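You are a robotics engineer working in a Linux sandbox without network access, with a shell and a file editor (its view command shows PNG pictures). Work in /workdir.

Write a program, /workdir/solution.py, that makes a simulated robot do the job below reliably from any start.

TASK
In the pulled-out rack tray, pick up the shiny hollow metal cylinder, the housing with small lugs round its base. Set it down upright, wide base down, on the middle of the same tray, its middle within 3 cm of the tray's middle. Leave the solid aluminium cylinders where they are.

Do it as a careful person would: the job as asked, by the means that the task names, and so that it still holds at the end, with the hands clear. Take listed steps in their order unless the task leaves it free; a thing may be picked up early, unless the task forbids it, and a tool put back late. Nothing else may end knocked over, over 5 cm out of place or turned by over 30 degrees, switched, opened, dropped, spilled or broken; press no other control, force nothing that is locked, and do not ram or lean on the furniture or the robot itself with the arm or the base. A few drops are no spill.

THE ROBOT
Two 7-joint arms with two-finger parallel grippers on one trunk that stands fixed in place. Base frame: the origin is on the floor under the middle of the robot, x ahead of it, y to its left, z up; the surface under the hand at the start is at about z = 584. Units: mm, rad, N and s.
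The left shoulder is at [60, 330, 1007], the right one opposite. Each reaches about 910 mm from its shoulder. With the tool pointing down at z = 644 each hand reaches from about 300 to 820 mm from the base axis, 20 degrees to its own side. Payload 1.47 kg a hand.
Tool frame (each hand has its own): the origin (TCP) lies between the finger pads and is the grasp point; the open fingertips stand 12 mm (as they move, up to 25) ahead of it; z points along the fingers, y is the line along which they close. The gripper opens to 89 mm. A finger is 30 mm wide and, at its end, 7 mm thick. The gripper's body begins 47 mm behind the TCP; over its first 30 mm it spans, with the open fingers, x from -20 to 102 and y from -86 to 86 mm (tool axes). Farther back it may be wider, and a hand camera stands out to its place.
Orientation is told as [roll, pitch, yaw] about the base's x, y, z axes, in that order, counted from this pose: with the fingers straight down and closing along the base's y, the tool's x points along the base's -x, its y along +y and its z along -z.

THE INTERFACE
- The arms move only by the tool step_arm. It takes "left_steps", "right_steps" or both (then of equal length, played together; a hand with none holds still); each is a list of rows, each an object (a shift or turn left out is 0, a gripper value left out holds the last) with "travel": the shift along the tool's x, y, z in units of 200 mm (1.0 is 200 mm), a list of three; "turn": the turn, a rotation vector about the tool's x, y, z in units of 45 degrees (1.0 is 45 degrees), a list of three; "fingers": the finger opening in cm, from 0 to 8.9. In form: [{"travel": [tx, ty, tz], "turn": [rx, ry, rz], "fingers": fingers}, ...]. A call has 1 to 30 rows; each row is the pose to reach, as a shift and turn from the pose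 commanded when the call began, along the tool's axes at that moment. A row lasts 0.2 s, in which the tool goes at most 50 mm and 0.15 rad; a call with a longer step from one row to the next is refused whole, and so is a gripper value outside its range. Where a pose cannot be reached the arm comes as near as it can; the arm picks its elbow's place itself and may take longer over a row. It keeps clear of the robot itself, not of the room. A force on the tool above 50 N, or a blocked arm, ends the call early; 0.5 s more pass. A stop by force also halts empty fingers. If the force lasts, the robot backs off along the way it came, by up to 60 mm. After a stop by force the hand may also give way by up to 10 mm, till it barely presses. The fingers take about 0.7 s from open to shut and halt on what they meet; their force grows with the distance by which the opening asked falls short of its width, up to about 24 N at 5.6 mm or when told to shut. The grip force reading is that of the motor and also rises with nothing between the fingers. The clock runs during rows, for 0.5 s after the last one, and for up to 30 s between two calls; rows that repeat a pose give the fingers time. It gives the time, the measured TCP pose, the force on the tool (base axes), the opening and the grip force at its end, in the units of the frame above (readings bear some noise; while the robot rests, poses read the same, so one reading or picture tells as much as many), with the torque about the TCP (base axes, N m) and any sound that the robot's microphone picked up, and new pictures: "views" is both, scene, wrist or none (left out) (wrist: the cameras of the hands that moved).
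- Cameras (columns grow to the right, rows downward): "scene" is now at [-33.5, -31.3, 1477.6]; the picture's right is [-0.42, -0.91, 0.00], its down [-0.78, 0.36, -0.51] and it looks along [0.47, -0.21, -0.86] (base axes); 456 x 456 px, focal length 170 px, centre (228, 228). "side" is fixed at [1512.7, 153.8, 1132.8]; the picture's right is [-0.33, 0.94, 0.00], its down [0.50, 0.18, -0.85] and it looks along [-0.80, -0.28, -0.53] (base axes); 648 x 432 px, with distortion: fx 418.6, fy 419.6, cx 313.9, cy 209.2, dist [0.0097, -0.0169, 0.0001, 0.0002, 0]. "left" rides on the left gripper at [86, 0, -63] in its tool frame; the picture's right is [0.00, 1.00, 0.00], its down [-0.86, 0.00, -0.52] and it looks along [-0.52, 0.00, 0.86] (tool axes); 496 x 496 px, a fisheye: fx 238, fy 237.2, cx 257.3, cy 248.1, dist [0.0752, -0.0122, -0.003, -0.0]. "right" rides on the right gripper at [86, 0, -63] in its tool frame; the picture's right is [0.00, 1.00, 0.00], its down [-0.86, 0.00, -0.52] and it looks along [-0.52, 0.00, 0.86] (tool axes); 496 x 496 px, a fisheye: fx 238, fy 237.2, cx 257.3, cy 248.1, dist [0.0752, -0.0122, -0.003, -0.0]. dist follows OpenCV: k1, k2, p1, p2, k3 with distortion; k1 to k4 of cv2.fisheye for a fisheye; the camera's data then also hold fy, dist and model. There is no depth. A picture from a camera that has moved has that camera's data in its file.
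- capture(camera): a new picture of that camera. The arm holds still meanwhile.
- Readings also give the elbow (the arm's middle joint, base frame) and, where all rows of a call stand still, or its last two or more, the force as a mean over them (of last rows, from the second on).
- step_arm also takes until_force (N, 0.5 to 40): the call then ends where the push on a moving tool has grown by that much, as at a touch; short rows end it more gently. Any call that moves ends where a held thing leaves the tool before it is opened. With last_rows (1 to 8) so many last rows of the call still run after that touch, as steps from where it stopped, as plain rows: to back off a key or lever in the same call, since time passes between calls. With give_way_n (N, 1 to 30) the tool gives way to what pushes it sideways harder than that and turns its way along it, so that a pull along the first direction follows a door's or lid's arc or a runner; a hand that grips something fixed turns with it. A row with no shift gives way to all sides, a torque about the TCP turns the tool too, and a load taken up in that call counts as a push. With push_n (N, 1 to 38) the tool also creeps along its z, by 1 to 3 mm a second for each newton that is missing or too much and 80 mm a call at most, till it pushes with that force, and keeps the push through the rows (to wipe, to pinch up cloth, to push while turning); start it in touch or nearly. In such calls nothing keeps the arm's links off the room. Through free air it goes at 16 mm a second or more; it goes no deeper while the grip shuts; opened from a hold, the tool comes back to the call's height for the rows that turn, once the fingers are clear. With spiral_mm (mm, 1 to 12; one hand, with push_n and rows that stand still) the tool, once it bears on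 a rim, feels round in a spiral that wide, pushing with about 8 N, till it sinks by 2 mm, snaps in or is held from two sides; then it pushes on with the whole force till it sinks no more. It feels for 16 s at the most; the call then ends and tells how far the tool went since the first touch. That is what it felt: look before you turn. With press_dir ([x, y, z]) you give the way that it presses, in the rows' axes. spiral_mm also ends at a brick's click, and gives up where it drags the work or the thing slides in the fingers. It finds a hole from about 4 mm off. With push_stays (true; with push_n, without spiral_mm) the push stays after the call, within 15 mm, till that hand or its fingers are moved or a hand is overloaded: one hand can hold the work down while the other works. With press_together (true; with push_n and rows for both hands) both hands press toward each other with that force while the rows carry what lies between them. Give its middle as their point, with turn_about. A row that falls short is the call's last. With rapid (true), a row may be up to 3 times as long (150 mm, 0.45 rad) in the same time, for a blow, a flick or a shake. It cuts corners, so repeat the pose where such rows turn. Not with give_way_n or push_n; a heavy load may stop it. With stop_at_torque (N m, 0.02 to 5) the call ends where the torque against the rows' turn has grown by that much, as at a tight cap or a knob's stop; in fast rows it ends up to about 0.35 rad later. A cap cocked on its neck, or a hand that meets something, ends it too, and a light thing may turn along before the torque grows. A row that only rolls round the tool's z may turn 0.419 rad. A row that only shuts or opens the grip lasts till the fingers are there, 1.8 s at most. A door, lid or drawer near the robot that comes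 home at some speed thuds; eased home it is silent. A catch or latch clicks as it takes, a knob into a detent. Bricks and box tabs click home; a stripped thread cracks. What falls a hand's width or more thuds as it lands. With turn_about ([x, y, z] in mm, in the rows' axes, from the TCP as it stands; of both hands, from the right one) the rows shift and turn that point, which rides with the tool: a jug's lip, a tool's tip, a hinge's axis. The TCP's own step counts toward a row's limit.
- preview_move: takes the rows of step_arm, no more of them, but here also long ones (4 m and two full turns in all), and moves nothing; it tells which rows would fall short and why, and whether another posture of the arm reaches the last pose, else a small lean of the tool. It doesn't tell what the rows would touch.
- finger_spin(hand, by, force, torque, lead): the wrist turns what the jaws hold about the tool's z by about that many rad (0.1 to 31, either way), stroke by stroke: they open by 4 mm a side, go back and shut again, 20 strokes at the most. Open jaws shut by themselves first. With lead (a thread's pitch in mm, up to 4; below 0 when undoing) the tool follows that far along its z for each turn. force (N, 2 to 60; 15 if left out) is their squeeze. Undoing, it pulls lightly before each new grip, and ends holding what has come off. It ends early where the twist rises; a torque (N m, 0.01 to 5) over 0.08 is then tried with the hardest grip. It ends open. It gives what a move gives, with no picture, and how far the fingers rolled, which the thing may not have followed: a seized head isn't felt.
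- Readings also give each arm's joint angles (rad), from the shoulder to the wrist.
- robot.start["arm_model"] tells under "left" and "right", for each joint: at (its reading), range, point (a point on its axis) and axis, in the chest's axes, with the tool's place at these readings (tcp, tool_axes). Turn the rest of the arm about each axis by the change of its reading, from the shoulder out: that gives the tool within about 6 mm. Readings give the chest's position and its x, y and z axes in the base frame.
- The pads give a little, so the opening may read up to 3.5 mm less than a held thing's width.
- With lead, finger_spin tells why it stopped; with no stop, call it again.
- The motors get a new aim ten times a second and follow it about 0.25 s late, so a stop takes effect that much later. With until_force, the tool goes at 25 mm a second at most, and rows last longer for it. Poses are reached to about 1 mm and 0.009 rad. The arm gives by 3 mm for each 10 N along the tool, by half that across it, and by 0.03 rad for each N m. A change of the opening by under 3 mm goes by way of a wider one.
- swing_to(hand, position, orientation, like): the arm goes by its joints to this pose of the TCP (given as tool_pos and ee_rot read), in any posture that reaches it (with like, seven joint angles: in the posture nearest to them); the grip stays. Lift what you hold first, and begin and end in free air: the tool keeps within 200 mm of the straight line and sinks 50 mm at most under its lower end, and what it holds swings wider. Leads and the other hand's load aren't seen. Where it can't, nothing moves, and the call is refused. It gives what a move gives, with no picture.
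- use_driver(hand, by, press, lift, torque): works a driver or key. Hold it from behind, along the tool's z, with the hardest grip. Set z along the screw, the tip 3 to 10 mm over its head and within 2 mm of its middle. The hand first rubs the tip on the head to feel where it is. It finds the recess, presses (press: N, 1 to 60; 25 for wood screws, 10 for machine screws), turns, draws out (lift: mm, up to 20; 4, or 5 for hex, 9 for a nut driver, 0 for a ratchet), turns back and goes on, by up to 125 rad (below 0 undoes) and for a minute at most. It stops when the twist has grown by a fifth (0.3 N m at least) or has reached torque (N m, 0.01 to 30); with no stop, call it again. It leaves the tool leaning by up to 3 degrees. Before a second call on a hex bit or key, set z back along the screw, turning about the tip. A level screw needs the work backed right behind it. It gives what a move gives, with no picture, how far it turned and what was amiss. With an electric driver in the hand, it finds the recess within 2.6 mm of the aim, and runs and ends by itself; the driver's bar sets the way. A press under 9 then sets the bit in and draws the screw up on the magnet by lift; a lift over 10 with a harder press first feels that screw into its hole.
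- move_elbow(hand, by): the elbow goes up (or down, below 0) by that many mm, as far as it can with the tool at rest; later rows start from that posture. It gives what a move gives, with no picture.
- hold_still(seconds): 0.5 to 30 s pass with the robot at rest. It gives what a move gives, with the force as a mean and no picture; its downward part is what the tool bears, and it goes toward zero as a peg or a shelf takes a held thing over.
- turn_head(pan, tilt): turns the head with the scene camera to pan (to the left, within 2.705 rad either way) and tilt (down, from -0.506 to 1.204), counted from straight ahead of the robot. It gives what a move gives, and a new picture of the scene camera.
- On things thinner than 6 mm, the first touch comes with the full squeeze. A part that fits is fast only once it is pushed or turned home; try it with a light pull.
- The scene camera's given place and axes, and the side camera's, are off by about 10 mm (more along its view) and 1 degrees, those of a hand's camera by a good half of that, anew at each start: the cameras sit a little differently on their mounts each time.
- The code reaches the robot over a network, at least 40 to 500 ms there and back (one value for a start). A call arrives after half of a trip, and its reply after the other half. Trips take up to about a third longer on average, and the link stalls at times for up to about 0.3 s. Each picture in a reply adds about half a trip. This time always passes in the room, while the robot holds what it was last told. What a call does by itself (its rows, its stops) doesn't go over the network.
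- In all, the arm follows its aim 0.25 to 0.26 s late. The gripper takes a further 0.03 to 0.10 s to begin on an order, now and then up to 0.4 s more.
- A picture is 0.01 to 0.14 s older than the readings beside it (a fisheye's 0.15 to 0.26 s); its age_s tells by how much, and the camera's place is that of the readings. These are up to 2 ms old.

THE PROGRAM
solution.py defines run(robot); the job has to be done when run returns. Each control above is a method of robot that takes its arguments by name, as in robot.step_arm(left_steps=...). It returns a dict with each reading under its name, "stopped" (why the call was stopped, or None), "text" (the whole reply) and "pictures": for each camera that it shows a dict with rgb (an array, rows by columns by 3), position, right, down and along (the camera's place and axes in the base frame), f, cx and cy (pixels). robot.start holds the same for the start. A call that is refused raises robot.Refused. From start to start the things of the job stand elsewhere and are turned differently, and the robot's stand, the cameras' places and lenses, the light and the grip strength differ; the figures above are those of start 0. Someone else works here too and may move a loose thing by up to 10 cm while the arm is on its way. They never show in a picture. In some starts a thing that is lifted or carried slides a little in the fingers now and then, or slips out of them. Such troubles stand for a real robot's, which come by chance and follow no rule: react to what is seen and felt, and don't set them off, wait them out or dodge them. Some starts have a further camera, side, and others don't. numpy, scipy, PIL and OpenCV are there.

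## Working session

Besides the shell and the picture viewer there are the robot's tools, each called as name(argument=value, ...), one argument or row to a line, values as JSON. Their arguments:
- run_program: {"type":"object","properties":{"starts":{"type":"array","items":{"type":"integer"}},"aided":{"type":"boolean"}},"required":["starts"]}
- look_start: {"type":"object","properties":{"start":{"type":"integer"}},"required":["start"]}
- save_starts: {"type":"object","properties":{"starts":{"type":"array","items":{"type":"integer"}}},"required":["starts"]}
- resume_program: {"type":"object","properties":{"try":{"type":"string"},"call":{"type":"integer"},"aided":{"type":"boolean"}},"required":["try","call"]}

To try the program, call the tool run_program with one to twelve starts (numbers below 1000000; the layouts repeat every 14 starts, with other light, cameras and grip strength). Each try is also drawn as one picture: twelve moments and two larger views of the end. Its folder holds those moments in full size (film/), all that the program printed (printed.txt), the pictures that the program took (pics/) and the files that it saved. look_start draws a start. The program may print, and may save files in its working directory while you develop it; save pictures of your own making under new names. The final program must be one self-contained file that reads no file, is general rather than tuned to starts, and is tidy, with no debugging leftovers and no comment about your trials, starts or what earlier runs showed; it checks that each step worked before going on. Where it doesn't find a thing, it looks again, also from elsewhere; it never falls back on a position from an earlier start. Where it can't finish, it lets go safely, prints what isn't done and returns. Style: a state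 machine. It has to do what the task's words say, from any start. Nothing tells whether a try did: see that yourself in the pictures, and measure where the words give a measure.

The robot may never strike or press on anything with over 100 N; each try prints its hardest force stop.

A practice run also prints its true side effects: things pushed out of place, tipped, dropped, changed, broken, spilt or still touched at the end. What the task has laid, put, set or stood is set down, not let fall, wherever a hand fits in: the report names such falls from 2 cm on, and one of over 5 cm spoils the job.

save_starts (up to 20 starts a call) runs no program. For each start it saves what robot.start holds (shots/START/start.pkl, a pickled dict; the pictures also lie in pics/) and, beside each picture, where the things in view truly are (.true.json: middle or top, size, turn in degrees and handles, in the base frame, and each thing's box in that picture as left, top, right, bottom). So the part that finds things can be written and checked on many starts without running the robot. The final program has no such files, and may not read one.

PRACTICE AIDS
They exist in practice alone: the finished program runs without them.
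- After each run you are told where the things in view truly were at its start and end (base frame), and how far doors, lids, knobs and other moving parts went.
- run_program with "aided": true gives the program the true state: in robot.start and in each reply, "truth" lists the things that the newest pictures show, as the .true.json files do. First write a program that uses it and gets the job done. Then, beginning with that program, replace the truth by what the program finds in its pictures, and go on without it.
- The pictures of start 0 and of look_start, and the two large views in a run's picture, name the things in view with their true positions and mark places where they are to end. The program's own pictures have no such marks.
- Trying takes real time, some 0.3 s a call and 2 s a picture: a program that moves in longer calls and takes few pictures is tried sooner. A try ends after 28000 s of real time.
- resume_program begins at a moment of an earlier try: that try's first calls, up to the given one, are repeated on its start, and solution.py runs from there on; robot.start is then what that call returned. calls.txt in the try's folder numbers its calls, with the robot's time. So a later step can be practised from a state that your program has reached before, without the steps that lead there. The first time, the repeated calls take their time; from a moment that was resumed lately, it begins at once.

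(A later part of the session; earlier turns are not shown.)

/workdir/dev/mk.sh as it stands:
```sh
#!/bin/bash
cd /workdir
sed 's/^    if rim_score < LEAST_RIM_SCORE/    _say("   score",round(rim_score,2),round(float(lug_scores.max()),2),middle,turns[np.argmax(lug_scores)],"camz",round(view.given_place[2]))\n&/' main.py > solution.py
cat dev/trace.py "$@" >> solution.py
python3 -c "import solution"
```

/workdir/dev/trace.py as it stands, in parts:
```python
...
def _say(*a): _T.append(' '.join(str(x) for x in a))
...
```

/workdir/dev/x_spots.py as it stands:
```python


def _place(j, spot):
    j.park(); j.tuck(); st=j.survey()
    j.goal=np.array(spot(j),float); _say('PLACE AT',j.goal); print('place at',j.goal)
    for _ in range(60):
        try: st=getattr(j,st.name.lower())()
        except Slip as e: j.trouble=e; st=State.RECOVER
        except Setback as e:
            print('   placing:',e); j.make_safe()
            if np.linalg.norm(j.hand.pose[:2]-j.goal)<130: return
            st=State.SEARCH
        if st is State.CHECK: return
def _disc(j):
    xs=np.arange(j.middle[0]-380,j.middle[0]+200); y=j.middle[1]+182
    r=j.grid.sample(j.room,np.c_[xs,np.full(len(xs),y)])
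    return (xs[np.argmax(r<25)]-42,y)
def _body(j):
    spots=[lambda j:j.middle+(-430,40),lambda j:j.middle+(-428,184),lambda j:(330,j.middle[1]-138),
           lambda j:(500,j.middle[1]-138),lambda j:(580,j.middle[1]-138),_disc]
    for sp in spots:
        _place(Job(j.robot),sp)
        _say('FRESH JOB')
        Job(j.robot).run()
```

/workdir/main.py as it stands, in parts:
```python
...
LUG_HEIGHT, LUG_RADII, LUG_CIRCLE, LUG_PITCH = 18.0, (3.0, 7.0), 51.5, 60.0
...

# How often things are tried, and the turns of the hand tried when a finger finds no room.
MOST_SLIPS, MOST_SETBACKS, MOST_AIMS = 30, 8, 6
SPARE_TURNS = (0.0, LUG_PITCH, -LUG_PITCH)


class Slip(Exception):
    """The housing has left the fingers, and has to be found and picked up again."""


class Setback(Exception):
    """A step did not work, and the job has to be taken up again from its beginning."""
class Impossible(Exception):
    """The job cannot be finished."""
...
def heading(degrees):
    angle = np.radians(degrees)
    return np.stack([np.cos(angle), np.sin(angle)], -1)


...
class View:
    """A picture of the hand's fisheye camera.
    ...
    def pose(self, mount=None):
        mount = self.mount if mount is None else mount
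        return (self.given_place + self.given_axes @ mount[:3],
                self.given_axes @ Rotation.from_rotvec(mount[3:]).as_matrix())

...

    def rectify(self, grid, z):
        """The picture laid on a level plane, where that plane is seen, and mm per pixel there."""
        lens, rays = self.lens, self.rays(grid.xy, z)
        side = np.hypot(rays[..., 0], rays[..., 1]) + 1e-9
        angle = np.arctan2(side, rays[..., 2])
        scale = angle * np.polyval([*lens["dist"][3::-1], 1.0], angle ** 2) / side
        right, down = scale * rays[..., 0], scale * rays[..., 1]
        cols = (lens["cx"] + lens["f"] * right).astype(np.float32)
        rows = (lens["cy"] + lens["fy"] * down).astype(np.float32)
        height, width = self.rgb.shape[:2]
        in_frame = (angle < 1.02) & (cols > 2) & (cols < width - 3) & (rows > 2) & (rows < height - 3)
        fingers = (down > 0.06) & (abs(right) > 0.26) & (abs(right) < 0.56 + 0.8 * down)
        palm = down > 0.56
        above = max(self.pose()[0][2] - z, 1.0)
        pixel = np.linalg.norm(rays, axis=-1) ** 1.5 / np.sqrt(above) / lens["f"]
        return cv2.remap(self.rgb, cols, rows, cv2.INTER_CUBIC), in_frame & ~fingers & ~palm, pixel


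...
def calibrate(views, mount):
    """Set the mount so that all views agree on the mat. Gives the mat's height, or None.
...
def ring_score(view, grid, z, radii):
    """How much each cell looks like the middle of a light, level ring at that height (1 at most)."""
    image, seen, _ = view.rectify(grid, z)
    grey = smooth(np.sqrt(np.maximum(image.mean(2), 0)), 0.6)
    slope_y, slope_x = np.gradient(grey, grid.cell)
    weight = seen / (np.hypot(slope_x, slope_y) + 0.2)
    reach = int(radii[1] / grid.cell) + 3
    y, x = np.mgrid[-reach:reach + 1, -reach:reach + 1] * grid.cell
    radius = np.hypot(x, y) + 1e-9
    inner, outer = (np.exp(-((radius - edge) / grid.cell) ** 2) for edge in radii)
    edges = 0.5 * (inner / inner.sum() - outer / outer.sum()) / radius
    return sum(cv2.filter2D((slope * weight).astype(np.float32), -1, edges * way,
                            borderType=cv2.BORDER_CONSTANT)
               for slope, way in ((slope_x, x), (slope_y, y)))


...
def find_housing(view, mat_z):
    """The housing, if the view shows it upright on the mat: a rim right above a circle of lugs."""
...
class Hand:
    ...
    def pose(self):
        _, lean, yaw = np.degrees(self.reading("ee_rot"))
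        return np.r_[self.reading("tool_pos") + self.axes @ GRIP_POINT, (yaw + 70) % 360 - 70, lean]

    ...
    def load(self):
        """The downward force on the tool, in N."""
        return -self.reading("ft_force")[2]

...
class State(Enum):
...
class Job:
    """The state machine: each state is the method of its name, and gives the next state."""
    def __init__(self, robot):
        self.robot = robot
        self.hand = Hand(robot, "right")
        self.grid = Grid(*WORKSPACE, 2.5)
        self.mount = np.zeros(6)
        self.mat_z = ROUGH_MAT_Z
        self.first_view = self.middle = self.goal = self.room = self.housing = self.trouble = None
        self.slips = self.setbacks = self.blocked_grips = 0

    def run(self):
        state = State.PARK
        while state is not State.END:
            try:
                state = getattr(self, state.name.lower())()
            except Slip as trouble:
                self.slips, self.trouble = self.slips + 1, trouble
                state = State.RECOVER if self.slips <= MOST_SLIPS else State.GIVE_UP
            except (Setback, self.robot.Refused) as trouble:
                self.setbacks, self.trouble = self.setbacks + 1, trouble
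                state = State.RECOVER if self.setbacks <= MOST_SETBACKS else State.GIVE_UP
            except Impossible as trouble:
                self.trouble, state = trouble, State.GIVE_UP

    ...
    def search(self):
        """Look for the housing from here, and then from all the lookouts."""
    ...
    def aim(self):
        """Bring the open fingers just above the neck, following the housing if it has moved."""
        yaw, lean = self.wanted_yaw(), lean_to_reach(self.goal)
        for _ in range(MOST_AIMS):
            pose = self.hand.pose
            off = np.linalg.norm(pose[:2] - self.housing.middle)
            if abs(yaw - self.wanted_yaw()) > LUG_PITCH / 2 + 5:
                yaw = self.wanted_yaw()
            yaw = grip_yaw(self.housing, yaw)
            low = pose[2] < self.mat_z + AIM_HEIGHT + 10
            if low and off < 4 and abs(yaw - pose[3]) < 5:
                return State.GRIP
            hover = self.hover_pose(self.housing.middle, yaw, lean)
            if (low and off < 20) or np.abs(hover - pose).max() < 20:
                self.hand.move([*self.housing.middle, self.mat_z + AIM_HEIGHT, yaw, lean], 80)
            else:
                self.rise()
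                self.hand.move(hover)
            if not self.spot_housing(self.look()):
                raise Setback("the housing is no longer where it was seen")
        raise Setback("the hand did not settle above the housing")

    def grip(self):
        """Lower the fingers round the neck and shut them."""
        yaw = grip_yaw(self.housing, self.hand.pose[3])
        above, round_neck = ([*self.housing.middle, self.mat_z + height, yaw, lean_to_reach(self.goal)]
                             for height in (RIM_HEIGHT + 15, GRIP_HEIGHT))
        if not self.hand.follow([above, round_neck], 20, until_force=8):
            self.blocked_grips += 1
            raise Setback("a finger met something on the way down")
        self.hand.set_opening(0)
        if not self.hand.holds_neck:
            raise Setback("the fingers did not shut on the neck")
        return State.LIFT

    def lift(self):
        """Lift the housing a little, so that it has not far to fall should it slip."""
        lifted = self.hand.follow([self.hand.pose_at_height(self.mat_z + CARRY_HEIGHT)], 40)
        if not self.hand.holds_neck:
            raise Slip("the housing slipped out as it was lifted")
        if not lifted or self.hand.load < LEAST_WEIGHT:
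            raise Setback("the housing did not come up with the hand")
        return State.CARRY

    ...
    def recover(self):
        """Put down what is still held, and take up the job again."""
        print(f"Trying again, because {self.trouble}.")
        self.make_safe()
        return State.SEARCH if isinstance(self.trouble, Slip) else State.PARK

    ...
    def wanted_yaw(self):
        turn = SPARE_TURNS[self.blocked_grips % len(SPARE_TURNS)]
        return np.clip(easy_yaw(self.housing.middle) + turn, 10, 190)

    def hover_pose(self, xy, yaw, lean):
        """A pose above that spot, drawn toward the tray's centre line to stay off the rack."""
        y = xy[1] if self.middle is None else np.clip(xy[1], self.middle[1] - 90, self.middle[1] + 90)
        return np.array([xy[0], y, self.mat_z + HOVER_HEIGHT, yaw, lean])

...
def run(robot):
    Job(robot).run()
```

View /workdir/viz/a.png

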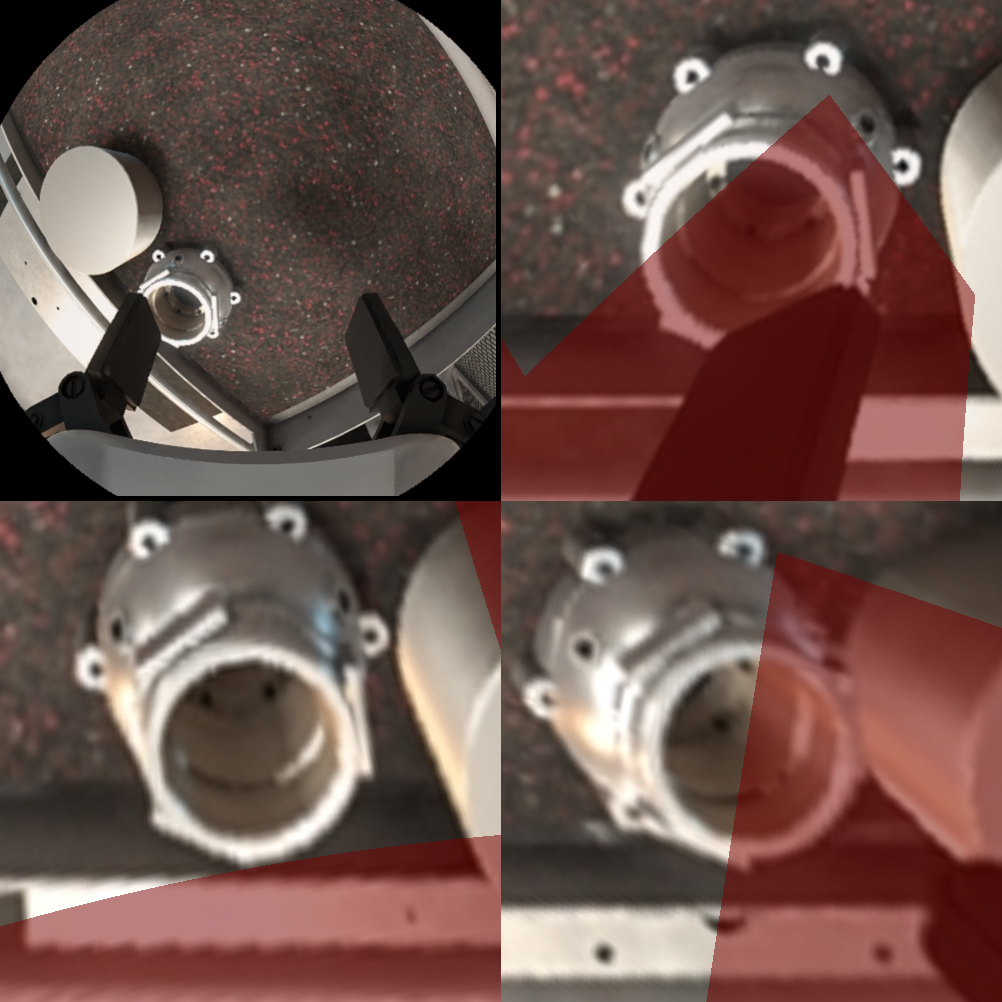

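```bash
cd /workdir; python3 - <<'EOF'
s=open('main.py').read()
def rep(a,b,n=1):
    global s
    assert s.count(a)==n,(s.count(a),a)
    s=s.replace(a,b)
rep('''    def rectify(self, grid, z):
        """The picture laid on a level plane, where that plane is seen, and mm per pixel there."""
''','''    def rectify(self, grid, z, margin=0.14):
        """The picture laid on a level plane, where that plane is seen, and mm per pixel there.

        What lies within the margin (in rad) of the hand's own outline does not count as seen.
        """
''')
rep('''        fingers = (down > 0.06) & (abs(right) > 0.26) & (abs(right) < 0.56 + 0.8 * down)
        palm = down > 0.56
''','''        fingers = ((down > 0.2 - margin) & (abs(right) > 0.4 - margin)
                   & (abs(right) < 0.42 + margin + 0.8 * down))
        palm = down > 0.7 - margin
''')
rep('''    image, seen, _ = view.rectify(grid, z)
    grey''','''    image, seen, _ = view.rectify(grid, z, margin=0)
    grey''')
rep('''class Slip(Exception):
    """The housing has left the fingers, and has to be found and picked up again."""''','''class Lost(Exception):
    """The housing has slipped or been moved, and has to be found again."""''')
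rep('raise Slip(','raise Lost(',3)
rep('''            except Slip as trouble:
                self.slips, self.trouble = self.slips + 1, trouble
                state = State.RECOVER if self.slips <= MOST_SLIPS else State.GIVE_UP''','''            except Lost as trouble:
                self.losses, self.trouble = self.losses + 1, trouble
                state = State.RECOVER if self.losses <= MOST_LOSSES else State.GIVE_UP''')
rep('isinstance(self.trouble, Slip)','isinstance(self.trouble, Lost)')
rep('self.slips = self.setbacks = self.blocked_grips = 0','self.losses = self.setbacks = self.misses = 0')
rep('''# How often things are tried, and the turns of the hand tried when a finger finds no room.
MOST_SLIPS, MOST_SETBACKS, MOST_AIMS = 30, 8, 6
SPARE_TURNS = (0.0, LUG_PITCH, -LUG_PITCH)''','''# How often things are tried, and how the hand is turned from one miss at the neck to the next.
MOST_LOSSES, MOST_SETBACKS, MOST_AIMS = 30, 8, 6
TURNS_AFTER_MISSES = (0.0, 0.0, LUG_PITCH, -LUG_PITCH)''')
rep('SPARE_TURNS[self.blocked_grips % len(SPARE_TURNS)]','TURNS_AFTER_MISSES[self.misses % len(TURNS_AFTER_MISSES)]')
rep('''                raise Setback("the housing is no longer where it was seen")
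''','''                self.misses += 1
                raise Lost("the housing is not seen where it was")
''')
rep('''            self.blocked_grips += 1
''','''            self.misses += 1
''')
rep('''        if not self.hand.holds_neck:
            raise Setback("the fingers did not shut on the neck")
''','''        if not self.hand.holds_neck:
            self.misses += 1
            raise Setback("the fingers did not shut on the neck")
        self.misses = 0
''')
rep('''        """A pose above that spot, drawn toward the tray's centre line to stay off the rack."""
        y = xy[1] if self.middle is None else np.clip(xy[1], self.middle[1] - 90, self.middle[1] + 90)
''','''        """A pose above that spot, or as near to it as stays well off the rack on the right."""
        y = xy[1] if self.middle is None else max(xy[1], self.middle[1] - 90)
''')
open('main.py','w').write(s)
EOF
cat > dev/t7.py <<'EOF'
import pickle,numpy as np,sys,glob
sys.path.insert(0,'.')
import solution as S
from multiprocessing import Pool
import cv2; cv2.setNumThreads(1)
def one(f):
    L=pickle.load(open(f+'/log.pkl','rb')); mount=np.zeros(6)
    V=[S.View(v['pic'],mount) for v in L['views']]
    z=S.calibrate(V[:5],mount); out=[]
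    for v in V:
        S._T.clear(); S.find_housing(v,z); t=S._T[0].split()
        out.append((float(t[1]),float(t[2]),f[5:],' '.join(t[3:])))
    return out
if __name__=='__main__':
    R=sum(Pool(4).map(one,sys.argv[1:]),[])
    R.sort(); print(len(R))
    print(np.histogram([r[0] for r in R],np.arange(0.05,0.95,0.05))[0])
    for r in R:
        if (0.22<r[0]<0.47) or (r[0]>0.3 and r[1]<0.28) or (r[0]<0.3 and r[1]>0.17): print(r)
EOF
dev/mk.sh; nproc; python3 dev/t7.py runs/005_* runs/007_* runs/008_*
```

```text
2
292
[ 0 10 16 24  4  0  2  6  5 18 65 37 32 32 34  7  0]
(0.23, 0.07, '008_start0', '[808.2 2.5] 46.0 camz 906')
(0.23, 0.1, '008_start0', '[1111.8 -1.6] 15.0 camz 904')
(0.23, 0.11, '008_start11', '[1035.9 51.2] 51.0 camz 904')
(0.23, 0.14, '007_start1', '[1167.7 -47.3] 33.0 camz 903')
(0.23, 0.17, '005_start10', '[1160.9 50.3] 32.0 camz 902')
(0.24, 0.16, '008_start11', '[ 499.3 -382.7] 49.5 camz 877')
(0.25, 0.17, '008_start11', '[439. -90.] 16.0 camz 897')
(0.26, 0.21, '008_start0', '[ 580.5 -436.4] 3.5 camz 905')
(0.27, 0.32, '005_start10', '[479.6 -83.4] 37.5 camz 878')
(0.28, 0.42, '008_start0', '[ 581.5 -435.9] 3.5 camz 879')
(0.39, 0.45, '008_start11', '[ 579.6 -383.3] 1.5 camz 877')
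(0.39, 0.52, '008_start0', '[ 698. -296.8] 28.0 camz 902')
(0.4, 0.53, '008_start0', '[ 695.5 -297.3] 28.0 camz 904')
(0.4, 0.53, '008_start0', '[ 697.5 -296.9] 27.5 camz 906')
(0.41, 0.52, '008_start0', '[ 695.7 -297.2] 27.0 camz 902')
(0.42, 0.51, '008_start0', '[ 695.3 -296.3] 27.5 camz 903')
(0.42, 0.55, '005_start5', '[ 331.9 -269.7] 39.0 camz 828')
(0.44, 0.5, '005_start5', '[ 331.5 -269.3] 38.5 camz 767')
(0.45, 0.22, '008_start0', '[ 268.6 -114.3] 37.0 camz 896')
(0.45, 0.66, '005_start7', '[ 372.3 -328.5] 9.5 camz 936')
(0.5, 0.23, '008_start11', '[ 424.8 -113.4] 43.0 camz 878')
(0.54, 0.22, '007_start11', '[ 425.3 -113. ] 41.5 camz 878')
(0.62, 0.27, '008_start11', '[ 793.3 -246. ] 31.0 camz 937')
(0.63, 0.23, '008_start11', '[ 791.8 -244.7] 31.5 camz 937')
(0.64, 0.26, '008_start11', '[ 794. -243.5] 31.0 camz 937')
```

```bash
cd /workdir; python3 - <<'EOF'
import re,numpy as np
for f,yc in (('runs/008_start0',-298),('runs/008_start11',-248)):
    print(f); st=None
    for l in open(f+'/trace.txt'):
        if l[0]!=' ': st=l.split()[0]; continue
        m=re.search(r'^\s+(\S+) .*?\[([^\]]*)\] F (\[[^\]]*\]) .* q (\[[^\]]*\]) elb (\[[^\]]*\])',l)
        if not m: continue
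        p=np.array(m.group(2).split(),float);F=np.array(eval(m.group(3)))
        if (p[1]<yc-100 and p[0]>450) or np.hypot(*F[:2])>3.5 or F[2]>6: print(st,m.group(1),p,F)
EOF
```

```text
runs/008_start0
CARRY 466.3 [ 501.3 -436.   669.1   22.6   15.1] [ 0.1  0.7 -4.3]
SET_DOWN 470.6 [ 499.4 -437.3  632.8   22.6   15.1] [ 1.2 -1.7 -2.8]
SET_DOWN 472.4 [ 499.8 -437.2  632.9   22.6   15.1] [0.  1.5 0.8]
SET_DOWN 475.0 [ 499.6 -437.   632.9   22.6   15.1] [-0.1  0.1 -0.5]
AIM 507.6 [ 494.7 -436.1  675.8   22.3   15.1] [ 0.9  0.3 -0.9]
GRIP 511.2 [ 495.4 -438.6  631.4   22.9   14.9] [0.1 0.4 0.4]
GRIP 512.6 [ 495.7 -438.5  631.6   22.9   14.8] [0.7 1.4 0.6]
LIFT 514.9 [ 494.3 -438.6  669.9   22.8   14.6] [ 0.5 -1.1 -4.3]
CARRY 590.1 [ 582.5 -434.   671.6   93.5   14.9] [ 1.   0.6 -4.3]
SET_DOWN 594.4 [ 581.4 -435.4  634.4   93.5   15.1] [-0.3 -0.7 -2.6]
SET_DOWN 596.2 [ 581.9 -435.8  634.6   93.4   15.1] [-1.9  2.1  4. ]
SET_DOWN 598.9 [ 581.3 -435.6  634.7   93.5   15.1] [-1.1  0.3  0.1]
AIM 632.5 [ 579.7 -433.5  674.1   93.1   15.3] [0.4 0.2 0.6]
GRIP 636.1 [ 581.4 -437.1  631.6   93.    14.8] [-0.7  0.1 -1.2]
GRIP 637.7 [ 581.3 -436.9  631.9   93.4   14.8] [-1.  -0.3 -1.7]
LIFT 639.9 [ 580.6 -437.8  671.    93.4   14.8] [ 0.2 -0.4 -5.4]
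runs/008_start11
SET_DOWN 361.2 [ 331.1 -383.5  637.7   13.7   14.5] [4.6 1.9 0.3]
GRIP 404.2 [ 331.6 -380.8  632.5   14.    17.7] [ 3.2 -2.5  2.4]
CARRY 503.6 [ 500.1 -383.4  670.2   20.8   14.8] [ 0.7  0.1 -4.5]
SET_DOWN 507.9 [ 500.2 -383.3  634.6   20.8   14.8] [ 0.2  0.5 -2.4]
SET_DOWN 509.8 [ 500.2 -382.9  634.7   20.8   14.8] [0.3 1.7 1.7]
SET_DOWN 512.5 [ 499.6 -382.6  634.6   20.7   14.9] [ 0.5 -0.8  0.5]
AIM 546.9 [ 496.4 -381.6  673.5   20.7   18.4] [-0.6  0.1  0.5]
GRIP 550.8 [ 497.2 -381.8  633.3   21.    18.6] [0.5 0.9 0.4]
GRIP 552.2 [ 497.6 -381.4  634.1   21.    18.6] [ 2.5 -2.9  5.6]
LIFT 554.5 [ 498.5 -382.3  669.    21.2   18.7] [-0.2  0.2 -5. ]
CARRY 641.4 [ 579.6 -382.8  670.8   91.9   14.7] [-0.6 -0.9 -4.8]
SET_DOWN 646.0 [ 580.8 -382.8  632.5   91.9   14.8] [-1.1  1.  -0.4]
SET_DOWN 647.9 [ 580.8 -382.8  632.6   91.9   14.8] [-2.1  0.5  1.7]
SET_DOWN 650.2 [ 580.1 -382.6  632.6   91.9   14.7] [-0.5 -0.2  0.6]
AIM 685.5 [ 579.3 -381.7  676.5   91.6   18.3] [-1.1 -0.1  0.5]
GRIP 689.4 [ 579.9 -383.4  632.8   91.6   18.8] [ 0.2 -0.8  0.4]
GRIP 691.0 [ 579.6 -382.8  633.3   91.3   18.8] [-1.9  0.5 -0.5]
LIFT 693.3 [ 579.5 -383.   670.7   91.6   18.6] [ 0.1  0.  -3.7]
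```

```bash
cd /workdir; sed -i 's/except Slip/except Lost/' dev/x_spots.py; sed '/^def _body/,$d' dev/x_spots.py > dev/x_fail.py; cat >> dev/x_fail.py <<'EOF'
class _BadGrip(Job):
    n=0
    def grip(self):
        self.n+=1
        if self.n<=self.bad: self.housing.middle=self.housing.middle+16*heading(self.hand.pose[3]+90*(-1)**self.n)
        return Job.grip(self)
class _BadWay(Job):
    n=0
    def carry(self):
        self.n+=1
        if self.n==1: self.room=self.room*0+500; self.goal=self.hand.pose[:2]+(200,-60)
        return Job.carry(self)
class _Quit(Job):
    def set_down(self): raise Impossible("the test says so")
def _fresh(j,name,cls=Job,**kw):
    _say('FRESH',name); print('--',name); k=cls(j.robot); k.__dict__.update(kw); k.run()
def _body(j):
    _place(Job(j.robot),_disc); _fresh(j,'into disc',_BadWay)
    _fresh(j,'regrip at goal, two bad grips',_BadGrip,bad=2)
    _fresh(j,'regrip at goal, -60',misses=3)
    _place(Job(j.robot),lambda j:j.middle+(-428,184)); _fresh(j,'corner +60',misses=2)
    _place(Job(j.robot),lambda j:j.middle+(-428,-100)); _fresh(j,'near right +60',misses=2)
    _fresh(j,'quit',_Quit)
EOF
dev/mk.sh dev/x_fail.py
```

```text
(no output)
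```

run_program(
  starts=[0,11],
)

```text
start 0: the program ran to its end; ended at 856 s after 455 calls; force stops 0; side effects: none; picture: runs/009_start0/film.png
truly, at the start (base frame, mm): machined housing middle [312.0, -247.0, 612.0], turned 148.0 degrees; upper middle rack tray top [700.0, -298.0, 584.0], turned 180.0 degrees; 89 x 160 mm aluminium billet middle [504.0, -640.0, 841.0], turned -160.0 degrees; 120 x 57 mm aluminium disc middle [646.0, -104.0, 612.0], turned -175.0 degrees; plywood offcut middle [409.0, -668.0, 977.0], turned 180.0 degrees; upper middle rack drawer middle [700.0, -306.0, 576.0], slid to 527.0 (shut 0.0, open 527.0)
truly, at the end (base frame, mm): machined housing middle [267.0, -390.0, 612.0], turned 94.0 degrees; upper middle rack tray top [700.0, -298.0, 584.0], turned 180.0 degrees; 89 x 160 mm aluminium billet middle [504.0, -640.0, 841.0], turned -160.0 degrees; plywood offcut middle [409.0, -668.0, 977.0], turned 180.0 degrees; upper middle rack drawer middle [700.0, -306.0, 576.0], slid to 526.9 (shut 0.0, open 527.0)
truly, parts that move: upper middle rack drawer slides from 0 (shut) to 527 (open) mm: 527 at the start, 526.9 to 527 on the way, 526.9 at the end; upper middle drawer runner slides from 0 (shut) to 266 (open) mm: 263.5 at the start, 263.4 to 263.5 on the way, 263.4 at the end
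 goal, -60
Trying again, because the housing slipped out as it was lifted.
Done: the housing stands upright, 4 mm from the tray's middle.
place at [ 269.1 -112.7]
Trying again, because the housing slipped out as it was carried.
Trying again, because the housing slipped out as it was carried.
-- corner +60
Done: the housing stands upright, 4 mm from the tray's middle.
place at [ 268.6 -397.3]
-- near right +60
Trying again, because the housing slipped out as it was lifted.
Trying again, because the hand was stopped on its way up.
Trying again, because the hand was stopped on its way up.
Trying again, because the hand was stopped on its way up.
Trying again, because the hand was stopped on its way up.
Trying again, because the hand was stopped on its way up.
Trying again, because the hand was stopped on its way up.
Trying again, because the hand was stopped on its way up.
Trying again, because the hand was stopped on its way up.
The hand could not be taken clear: the hand was stopped on its way up
Not done: the housing is not set on the tray's middle, because the hand was stopped on its way up.
-- quit
Trying again, because stopped in row 5 (right hand): the arm was blocked (forearm on something outside); the commanded pose is now the measured one.
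Trying again, because stopped in row 2 (right hand): the arm was blocked (forearm on something outside); the commanded pose is now the measured one.
Trying again, because stopped in row 2 (right hand): the arm was blocked (forearm on something outside); the commanded pose is now the measured one.
Trying again, because stopped in row 2 (right hand): the arm was blocked (forearm on something outside); the commanded pose is now the measured one.
Trying again, because stopped in row 2 (right hand): the arm was blocked (forearm on something outside); the commanded pose is now the measured one.
Trying again, because stopped in row 2 (right hand): the arm was blocked (forearm on something outside); the commanded pose is now the measured one.
Trying again, because stopped in row 2 (right hand): the arm was blocked (forearm on something outside); the commanded pose is now the measured one.
Trying again, because stopped in row 2 (right hand): the arm was blocked (forearm on something outside); the commanded pose is now the measured one.
Not done: the housing is not set on the tray's middle, because stopped in row 2 (right hand): the arm was blocked (forearm on something outside); the commanded pose is now the measured one.

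start 11: the program ran to its end; ended at 820 s after 353 calls; force stops 0; side effects: none; picture: runs/009_start11/film.png
truly, at the start (base frame, mm): machined housing middle [424.0, -112.0, 612.0], turned -79.0 degrees; upper middle rack tray top [800.0, -248.0, 584.0], turned -180.0 degrees; 120 x 57 mm aluminium disc middle [658.0, -54.0, 612.0], turned -175.0 degrees; 89 x 160 mm aluminium billet middle [604.0, -590.0, 841.0], turned -160.0 degrees; plywood offcut middle [509.0, -618.0, 977.0], turned -180.0 degrees
truly, at the end (base frame, mm): machined housing middle [802.0, -248.0, 612.0], turned -89.0 degrees; upper middle rack tray top [800.0, -248.0, 584.0], turned -180.0 degrees; upper middle rack drawer middle [800.0, -256.0, 576.0], slid to 527.0 (shut 0.0, open 527.0); 114 x 57 mm aluminium disc middle [1018.0, -313.0, 612.0], turned -70.0 degrees; 120 x 57 mm aluminium disc middle [658.0, -54.0, 612.0], turned -175.0 degrees; upper middle drawer runner middle [800.0, -554.0, 563.0], slid to 263.5 (shut 0.0, open 266.0); 90 x 90 mm aluminium billet middle [1081.0, -51.0, 629.0], turned -140.0 degrees; 89 x 160 mm aluminium billet middle [604.0, -590.0, 841.0], turned -160.0 degrees
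truly, parts that move: upper middle rack drawer slides from 0 (shut) to 527 (open) mm: 527 at the start, 526.9 to 527 on the way, 527 at the end; upper middle drawer runner slides from 0 (shut) to 266 (open) mm: 263.5 at the start, 263.5 to 263.5 on the way, 263.5 at the end
place at [531.5 -63.8]
-- into disc
Trying again, because something was in the housing's way.
Done: the housing stands upright, 0 mm from the tray's middle.
-- regrip at goal, two bad grips
Trying again, because a finger met something on the way down.
Trying again, because a finger met something on the way down.
Done: the housing stands upright, 2 mm from the tray's middle.
-- regrip at goal, -60
Trying again, because the right hand fell short of its aim.
Done: the housing stands upright, 2 mm from the tray's middle.
place at [367.9 -63.1]
-- corner +60
Done: the housing stands upright, 1 mm from the tray's middle.
place at [ 368.3 -346.1]
-- near right +60
Done: the housing stands upright, 1 mm from the tray's middle.
-- quit
Not done: the housing is not set on the tray's middle, because the test says so.
```

```bash
cd /workdir; head -30 runs/009_start0/printed.txt | cut -c1-100; awk '/FRESH near right/{f=1} f' runs/009_start0/trace.txt | grep -v score | sed 's/ housing .*//' | cut -c1-230 | head -36; echo; awk '/FRESH regrip at goal, -60/{f=1} f' runs/009_start11/trace.txt | grep -v score | sed 's/ housing .*//' | cut -c1-230 | sed -n 13,22p; awk '/FRESH into disc/{f=1} f' runs/009_start11/trace.txt | grep -v score | sed 's/ housing .*//' | cut -c1-230 | sed -n 21,29p;  grep -A1 '^GRIP' runs/009_start11/trace.txt | grep stopped | cut -c1-150
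```

```text
place at [ 521.5 -114.9]
-- into disc
Trying again, because the housing slipped out as it was carried.
Trying again, because the housing slipped out as it was carried.
Trying again, because the housing slipped out as it was carried.
Trying again, because the housing slipped out as it was carried.
Trying again, because the housing slipped out as it was carried.
Trying again, because the housing slipped out as it was carried.
Trying again, because the housing slipped out as it was carried.
Trying again, because a finger met something on the way down.
Done: the housing stands upright, 4 mm from the tray's middle.
-- regrip at goal, two bad grips
Trying again, because a finger met something on the way down.
Trying again, because a finger met something on the way down.
Done: the housing stands upright, 3 mm from the tray's middle.
-- regrip at goal, -60
Trying again, because the housing slipped out as it was lifted.
Done: the housing stands upright, 4 mm from the tray's middle.
place at [ 269.1 -112.7]
Trying again, because the housing slipped out as it was carried.
Trying again, because the housing slipped out as it was carried.
-- corner +60
Done: the housing stands upright, 4 mm from the tray's middle.
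place at [ 268.6 -397.3]
-- near right +60
Trying again, because the housing slipped out as it was lifted.
Trying again, because the hand was stopped on its way up.
Trying again, because the hand was stopped on its way up.
Trying again, because the hand was stopped on its way up.
Trying again, because the hand was stopped on its way up.
FRESH near right +60
PARK
   755.3 4  [480.  260.  890.1  -0.1   0. ] F [-0.4, -0.3, -0.1] open 88.7 0.1 q [0.02, -0.06, 0.14, 2.31, 0.01, 0.89, -2.99] elb [96, 322, 1305] 
TUCK
   758.3 11  [ 429.6 -286.8  867.7   10.2    0.2] F [-0.2, -0.1, 0.4] open 88.4 0.0 q [-1.04, -0.45, 1.13, 2.5, 0.52, 0.92, 2.68] elb [45, -211, 1278] 
   759.5 0 swing [ 429.8 -287.   867.8   10.2    0.1] F [-0.1, 0.2, 0.6] open 88.4 0.0 q [-1.27, -0.78, 1.29, 2.46, 0.84, 1.13, 2.43] elb [50, -126, 1224] 
SURVEY
   760.9 4  [ 430.2 -287.5  863.9   10.1    0.1] F [-0.1, 0.0, 0.6] open 88.4 0.0 q [-1.28, -0.78, 1.3, 2.46, 0.85, 1.12, 2.43] elb [51, -126, 1225] 
   764.1 12  [ 700.2 -288.2  862.6    9.8  -19.9] F [0.7, -0.3, 0.2] open 88.4 0.1 q [-2.16, -0.86, 1.97, 1.76, 1.15, 0.89, 2.35] elb [232, -161, 1184] 
   768.1 16  [ 689.2 -289.   821.8   95.7   -1.6] F [0.7, 0.4, 0.5] open 88.4 0.1 q [-2.45, -0.94, 2.19, 1.42, 0.81, 1.21, 1.1] elb [283, -203, 1158] 
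   771.7 15  [ 680.1 -290.4  784.6  175.    15.3] F [0.0, 0.0, 0.0] open 88.4 0.0 q [-2.42, -0.72, 2.43, 1.83, 0.73, 0.57, -0.3] elb [250, -208, 1203] 
   776.1 17  [ 499.6 -299.3  805.1   80.    15.2] F [0.1, 0.5, -0.2] open 88.4 0.0 q [-1.67, -0.85, 1.77, 2.21, 0.73, 0.96, 1.4] elb [134, -109, 1193] 
AIM
   781.5 12  [ 267.2 -387.4  734.5   67.1   14.9] F [0.3, 0.1, 0.9] open 88.4 0.0 q [-2.58, 0.24, 2.34, 3.01, -0.93, 0.55, 2.61] elb [51, -382, 1300] 
   783.7 7  [ 266.5 -399.1  674.5   67.1   15. ] F [0.5, 0.6, 0.2] open 88.4 0.1 q [-2.56, -0.3, 2.31, 2.95, -0.92, 0.05, 2.66] elb [180, -298, 1276] 
GRIP
   787.4 14 until_force [ 264.2 -395.5  632.1   67.1   14.9] F [0.5, -0.2, 0.6] open 88.4 0.0 q [-2.55, -0.63, 2.4, 2.89, -0.83, -0.22, 2.72] elb [248, -244, 1221] 
   789.2 3  [ 265.3 -395.4  633.4   66.9   14.7] F [3.3, -0.2, 7.3] open 73.6 23.7 q [-2.54, -0.62, 2.39, 2.9, -0.83, -0.22, 2.72] elb [244, -247, 1222] 
LIFT
   791.5 8  [ 265.5 -396.4  670.1   66.9   14.7] F [-0.4, 0.0, 1.3] open 0.1 19.4 q [-2.52, -0.34, 2.3, 2.96, -0.87, -0.0, 2.65] elb [186, -285, 1272] stopped in row 8 (right hand): the held thing left the tool; the comma
RECOVER
   793.8 8  [ 266.4 -395.1  690.4   66.9   14.5] F [-0.3, 0.1, -0.5] open 0.1 19.3 q [-2.44, -0.17, 2.19, 2.99, -0.9, 0.15, 2.62] elb [148, -311, 1292] stopped in row 3 (right hand): the arm was blocked (arm near the robot
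RECOVER
   796.2 6  [ 266.7 -395.7  702.6   66.9   14.4] F [0.4, 0.8, -0.9] open 0.1 19.8 q [-2.49, -0.04, 2.2, 2.99, -0.99, 0.26, 2.66] elb [119, -338, 1299] stopped in row 3 (right hand): the arm was blocked (arm near the robot
RECOVER
   798.1 6  [ 266.8 -395.8  702.5   66.9   14.4] F [1.3, 0.2, 0.3] open 0.1 19.7 q [-2.48, -0.04, 2.19, 2.99, -0.99, 0.26, 2.66] elb [121, -339, 1299] stopped in row 2 (right hand): the arm was blocked (arm near the robot
RECOVER
   800.1 6  [ 267.3 -395.6  706.    66.9   14.3] F [0.9, 0.5, -0.2] open 0.1 19.9 q [-2.47, -0.0, 2.17, 2.99, -1.0, 0.3, 2.66] elb [112, -345, 1298] stopped in row 2 (right hand): the arm was blocked (arm near the robot
RECOVER
   801.9 5  [ 267.  -395.5  705.9   67.    14.3] F [-1.4, -0.2, 0.3] open 0.1 19.5 q [-2.47, -0.0, 2.17, 3.0, -1.0, 0.29, 2.66] elb [111, -342, 1299] stopped in row 1 (right hand): the arm was blocked (arm near the robot
RECOVER
   803.7 5  [ 267.  -395.5  705.9   67.    14.3] F [0.0, -0.7, -0.5] open 0.1 19.0 q [-2.47, -0.0, 2.17, 3.0, -1.0, 0.29, 2.66] elb [111, -342, 1299] stopped in row 1 (right hand): the arm was blocked (arm near the robot
RECOVER
   805.5 5  [ 267.  -395.5  705.9   67.    14.3] F [0.5, 0.1, 0.5] open 0.1 20.1 q [-2.47, -0.0, 2.17, 3.0, -1.0, 0.29, 2.66] elb [111, -342, 1299] stopped in row 1 (right hand): the arm was blocked (arm near the robot
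RECOVER
   807.3 5  [ 267.  -395.5  705.9   67.    14.3] F [0.1, -0.5, -0.2] open 0.1 19.6 q [-2.47, -0.0, 2.17, 3.0, -1.0, 0.29, 2.66] elb [111, -342, 1299] stopped in row 1 (right hand): the arm was blocked (arm near the robot

   373.6 17  [ 499.3 -250.4  803.    80.1   14.8] F [-0.6, 0.4, -0.4] open 88.6 0.0 q [-1.57, -1.02, 1.71, 2.16, 0.88, 1.1, 1.4] elb [114, -78, 1153] 
AIM
   378.9 14  [ 800.4 -245.9  733.5  121.8   18.5] F [-0.2, 0.0, 0.2] open 88.6 0.0 q [-2.62, -1.47, 2.08, 0.68, 0.82, 1.16, 1.03] elb [338, -225, 1009] 
   381.4 7  [ 797.4 -246.6  675.1  121.8   18.5] F [-0.2, -0.8, -0.2] open 88.6 0.0 q [-2.65, -1.58, 2.09, 0.61, 0.84, 1.1, 1.07] elb [338, -234, 980] 
GRIP
   385.4 14 until_force [ 796.7 -243.9  634.1  121.3   18.3] F [0.1, -0.7, -0.3] open 88.6 0.1 q [-2.83, -1.59, 2.66, 0.46, 0.2, 1.01, 1.27] elb [345, -264, 954] 
   386.9 3  [ 797.2 -243.2  634.   121.3   18.3] F [1.4, 2.4, 0.9] open 73.6 28.3 q [-2.83, -1.59, 2.66, 0.48, 0.2, 1.0, 1.27] elb [343, -263, 953] 
LIFT
   387.8 8  [ 797.2 -243.2  634.   121.3   18.3] F [1.5, 2.3, 1.3] open 73.6 27.8 q [-2.83, -1.59, 2.66, 0.48, 0.2, 1.0, 1.27] elb [343, -263, 953] 
RECOVER
CARRY
   101.7 17 until_force [543.1 -66.4 671.2 151.9  17.9] F [-0.1, 0.1, -4.8] open 73.3 27.1 q [-1.66, -1.1, 2.24, 1.94, 1.07, 0.54, 0.48] elb [125, -60, 1109] stopped in row 2 (right hand): the force on the tool changed by as muc
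   103.4 5  [530.9 -59.  671.8 151.4  18.3] F [0.1, -0.2, -4.9] open 73.3 27.5 q [-1.61, -1.1, 2.23, 1.96, 1.07, 0.53, 0.52] elb [111, -57, 1110] 
RECOVER
   108.3 21 until_force [528.8 -58.4 642.1 151.4  18.3] F [0.0, 0.9, -5.4] open 73.3 26.0 q [-1.64, -1.15, 2.29, 1.93, 1.11, 0.49, 0.5] elb [121, -53, 1096] stopped in row 15 (right hand): the force on the tool changed by as mu
   110.2 6 push_n,press_dir [529.5 -58.2 636.7 151.4  18.4] F [-0.4, 3.0, 1.8] open 73.1 25.5 q [-1.65, -1.17, 2.3, 1.92, 1.12, 0.49, 0.51] elb [122, -51, 1094] 
   112.5 3  [529.2 -59.3 636.6 151.5  18.3] F [0.3, -0.1, -0.3] open 88.2 0.1 q [-1.65, -1.17, 2.3, 1.92, 1.12, 0.49, 0.5] elb [122, -51, 1094] 
   115.2 10  [530.9 -60.1 732.7 151.3  18.3] F [0.1, -0.1, 0.5] open 88.2 0.1 q [-1.51, -1.0, 2.09, 2.02, 0.98, 0.62, 0.53] elb [91, -69, 1142] 
PARK
   235.0 16 until_force [ 797.2 -227.5  645.6  181.4   18.4] F [-1.5, 0.9, 2.2] open 88.7 0.6 q [-2.66, -1.34, 2.58, 1.07, 0.8, 0.59, -0.23] elb [337,
   279.4 15 until_force [ 798.2 -258.8  644.5  181.2   17.6] F [-1.0, -1.3, 2.8] open 89.0 1.1 q [-2.66, -1.37, 2.48, 1.06, 0.96, 0.66, -0.35] elb [33
```

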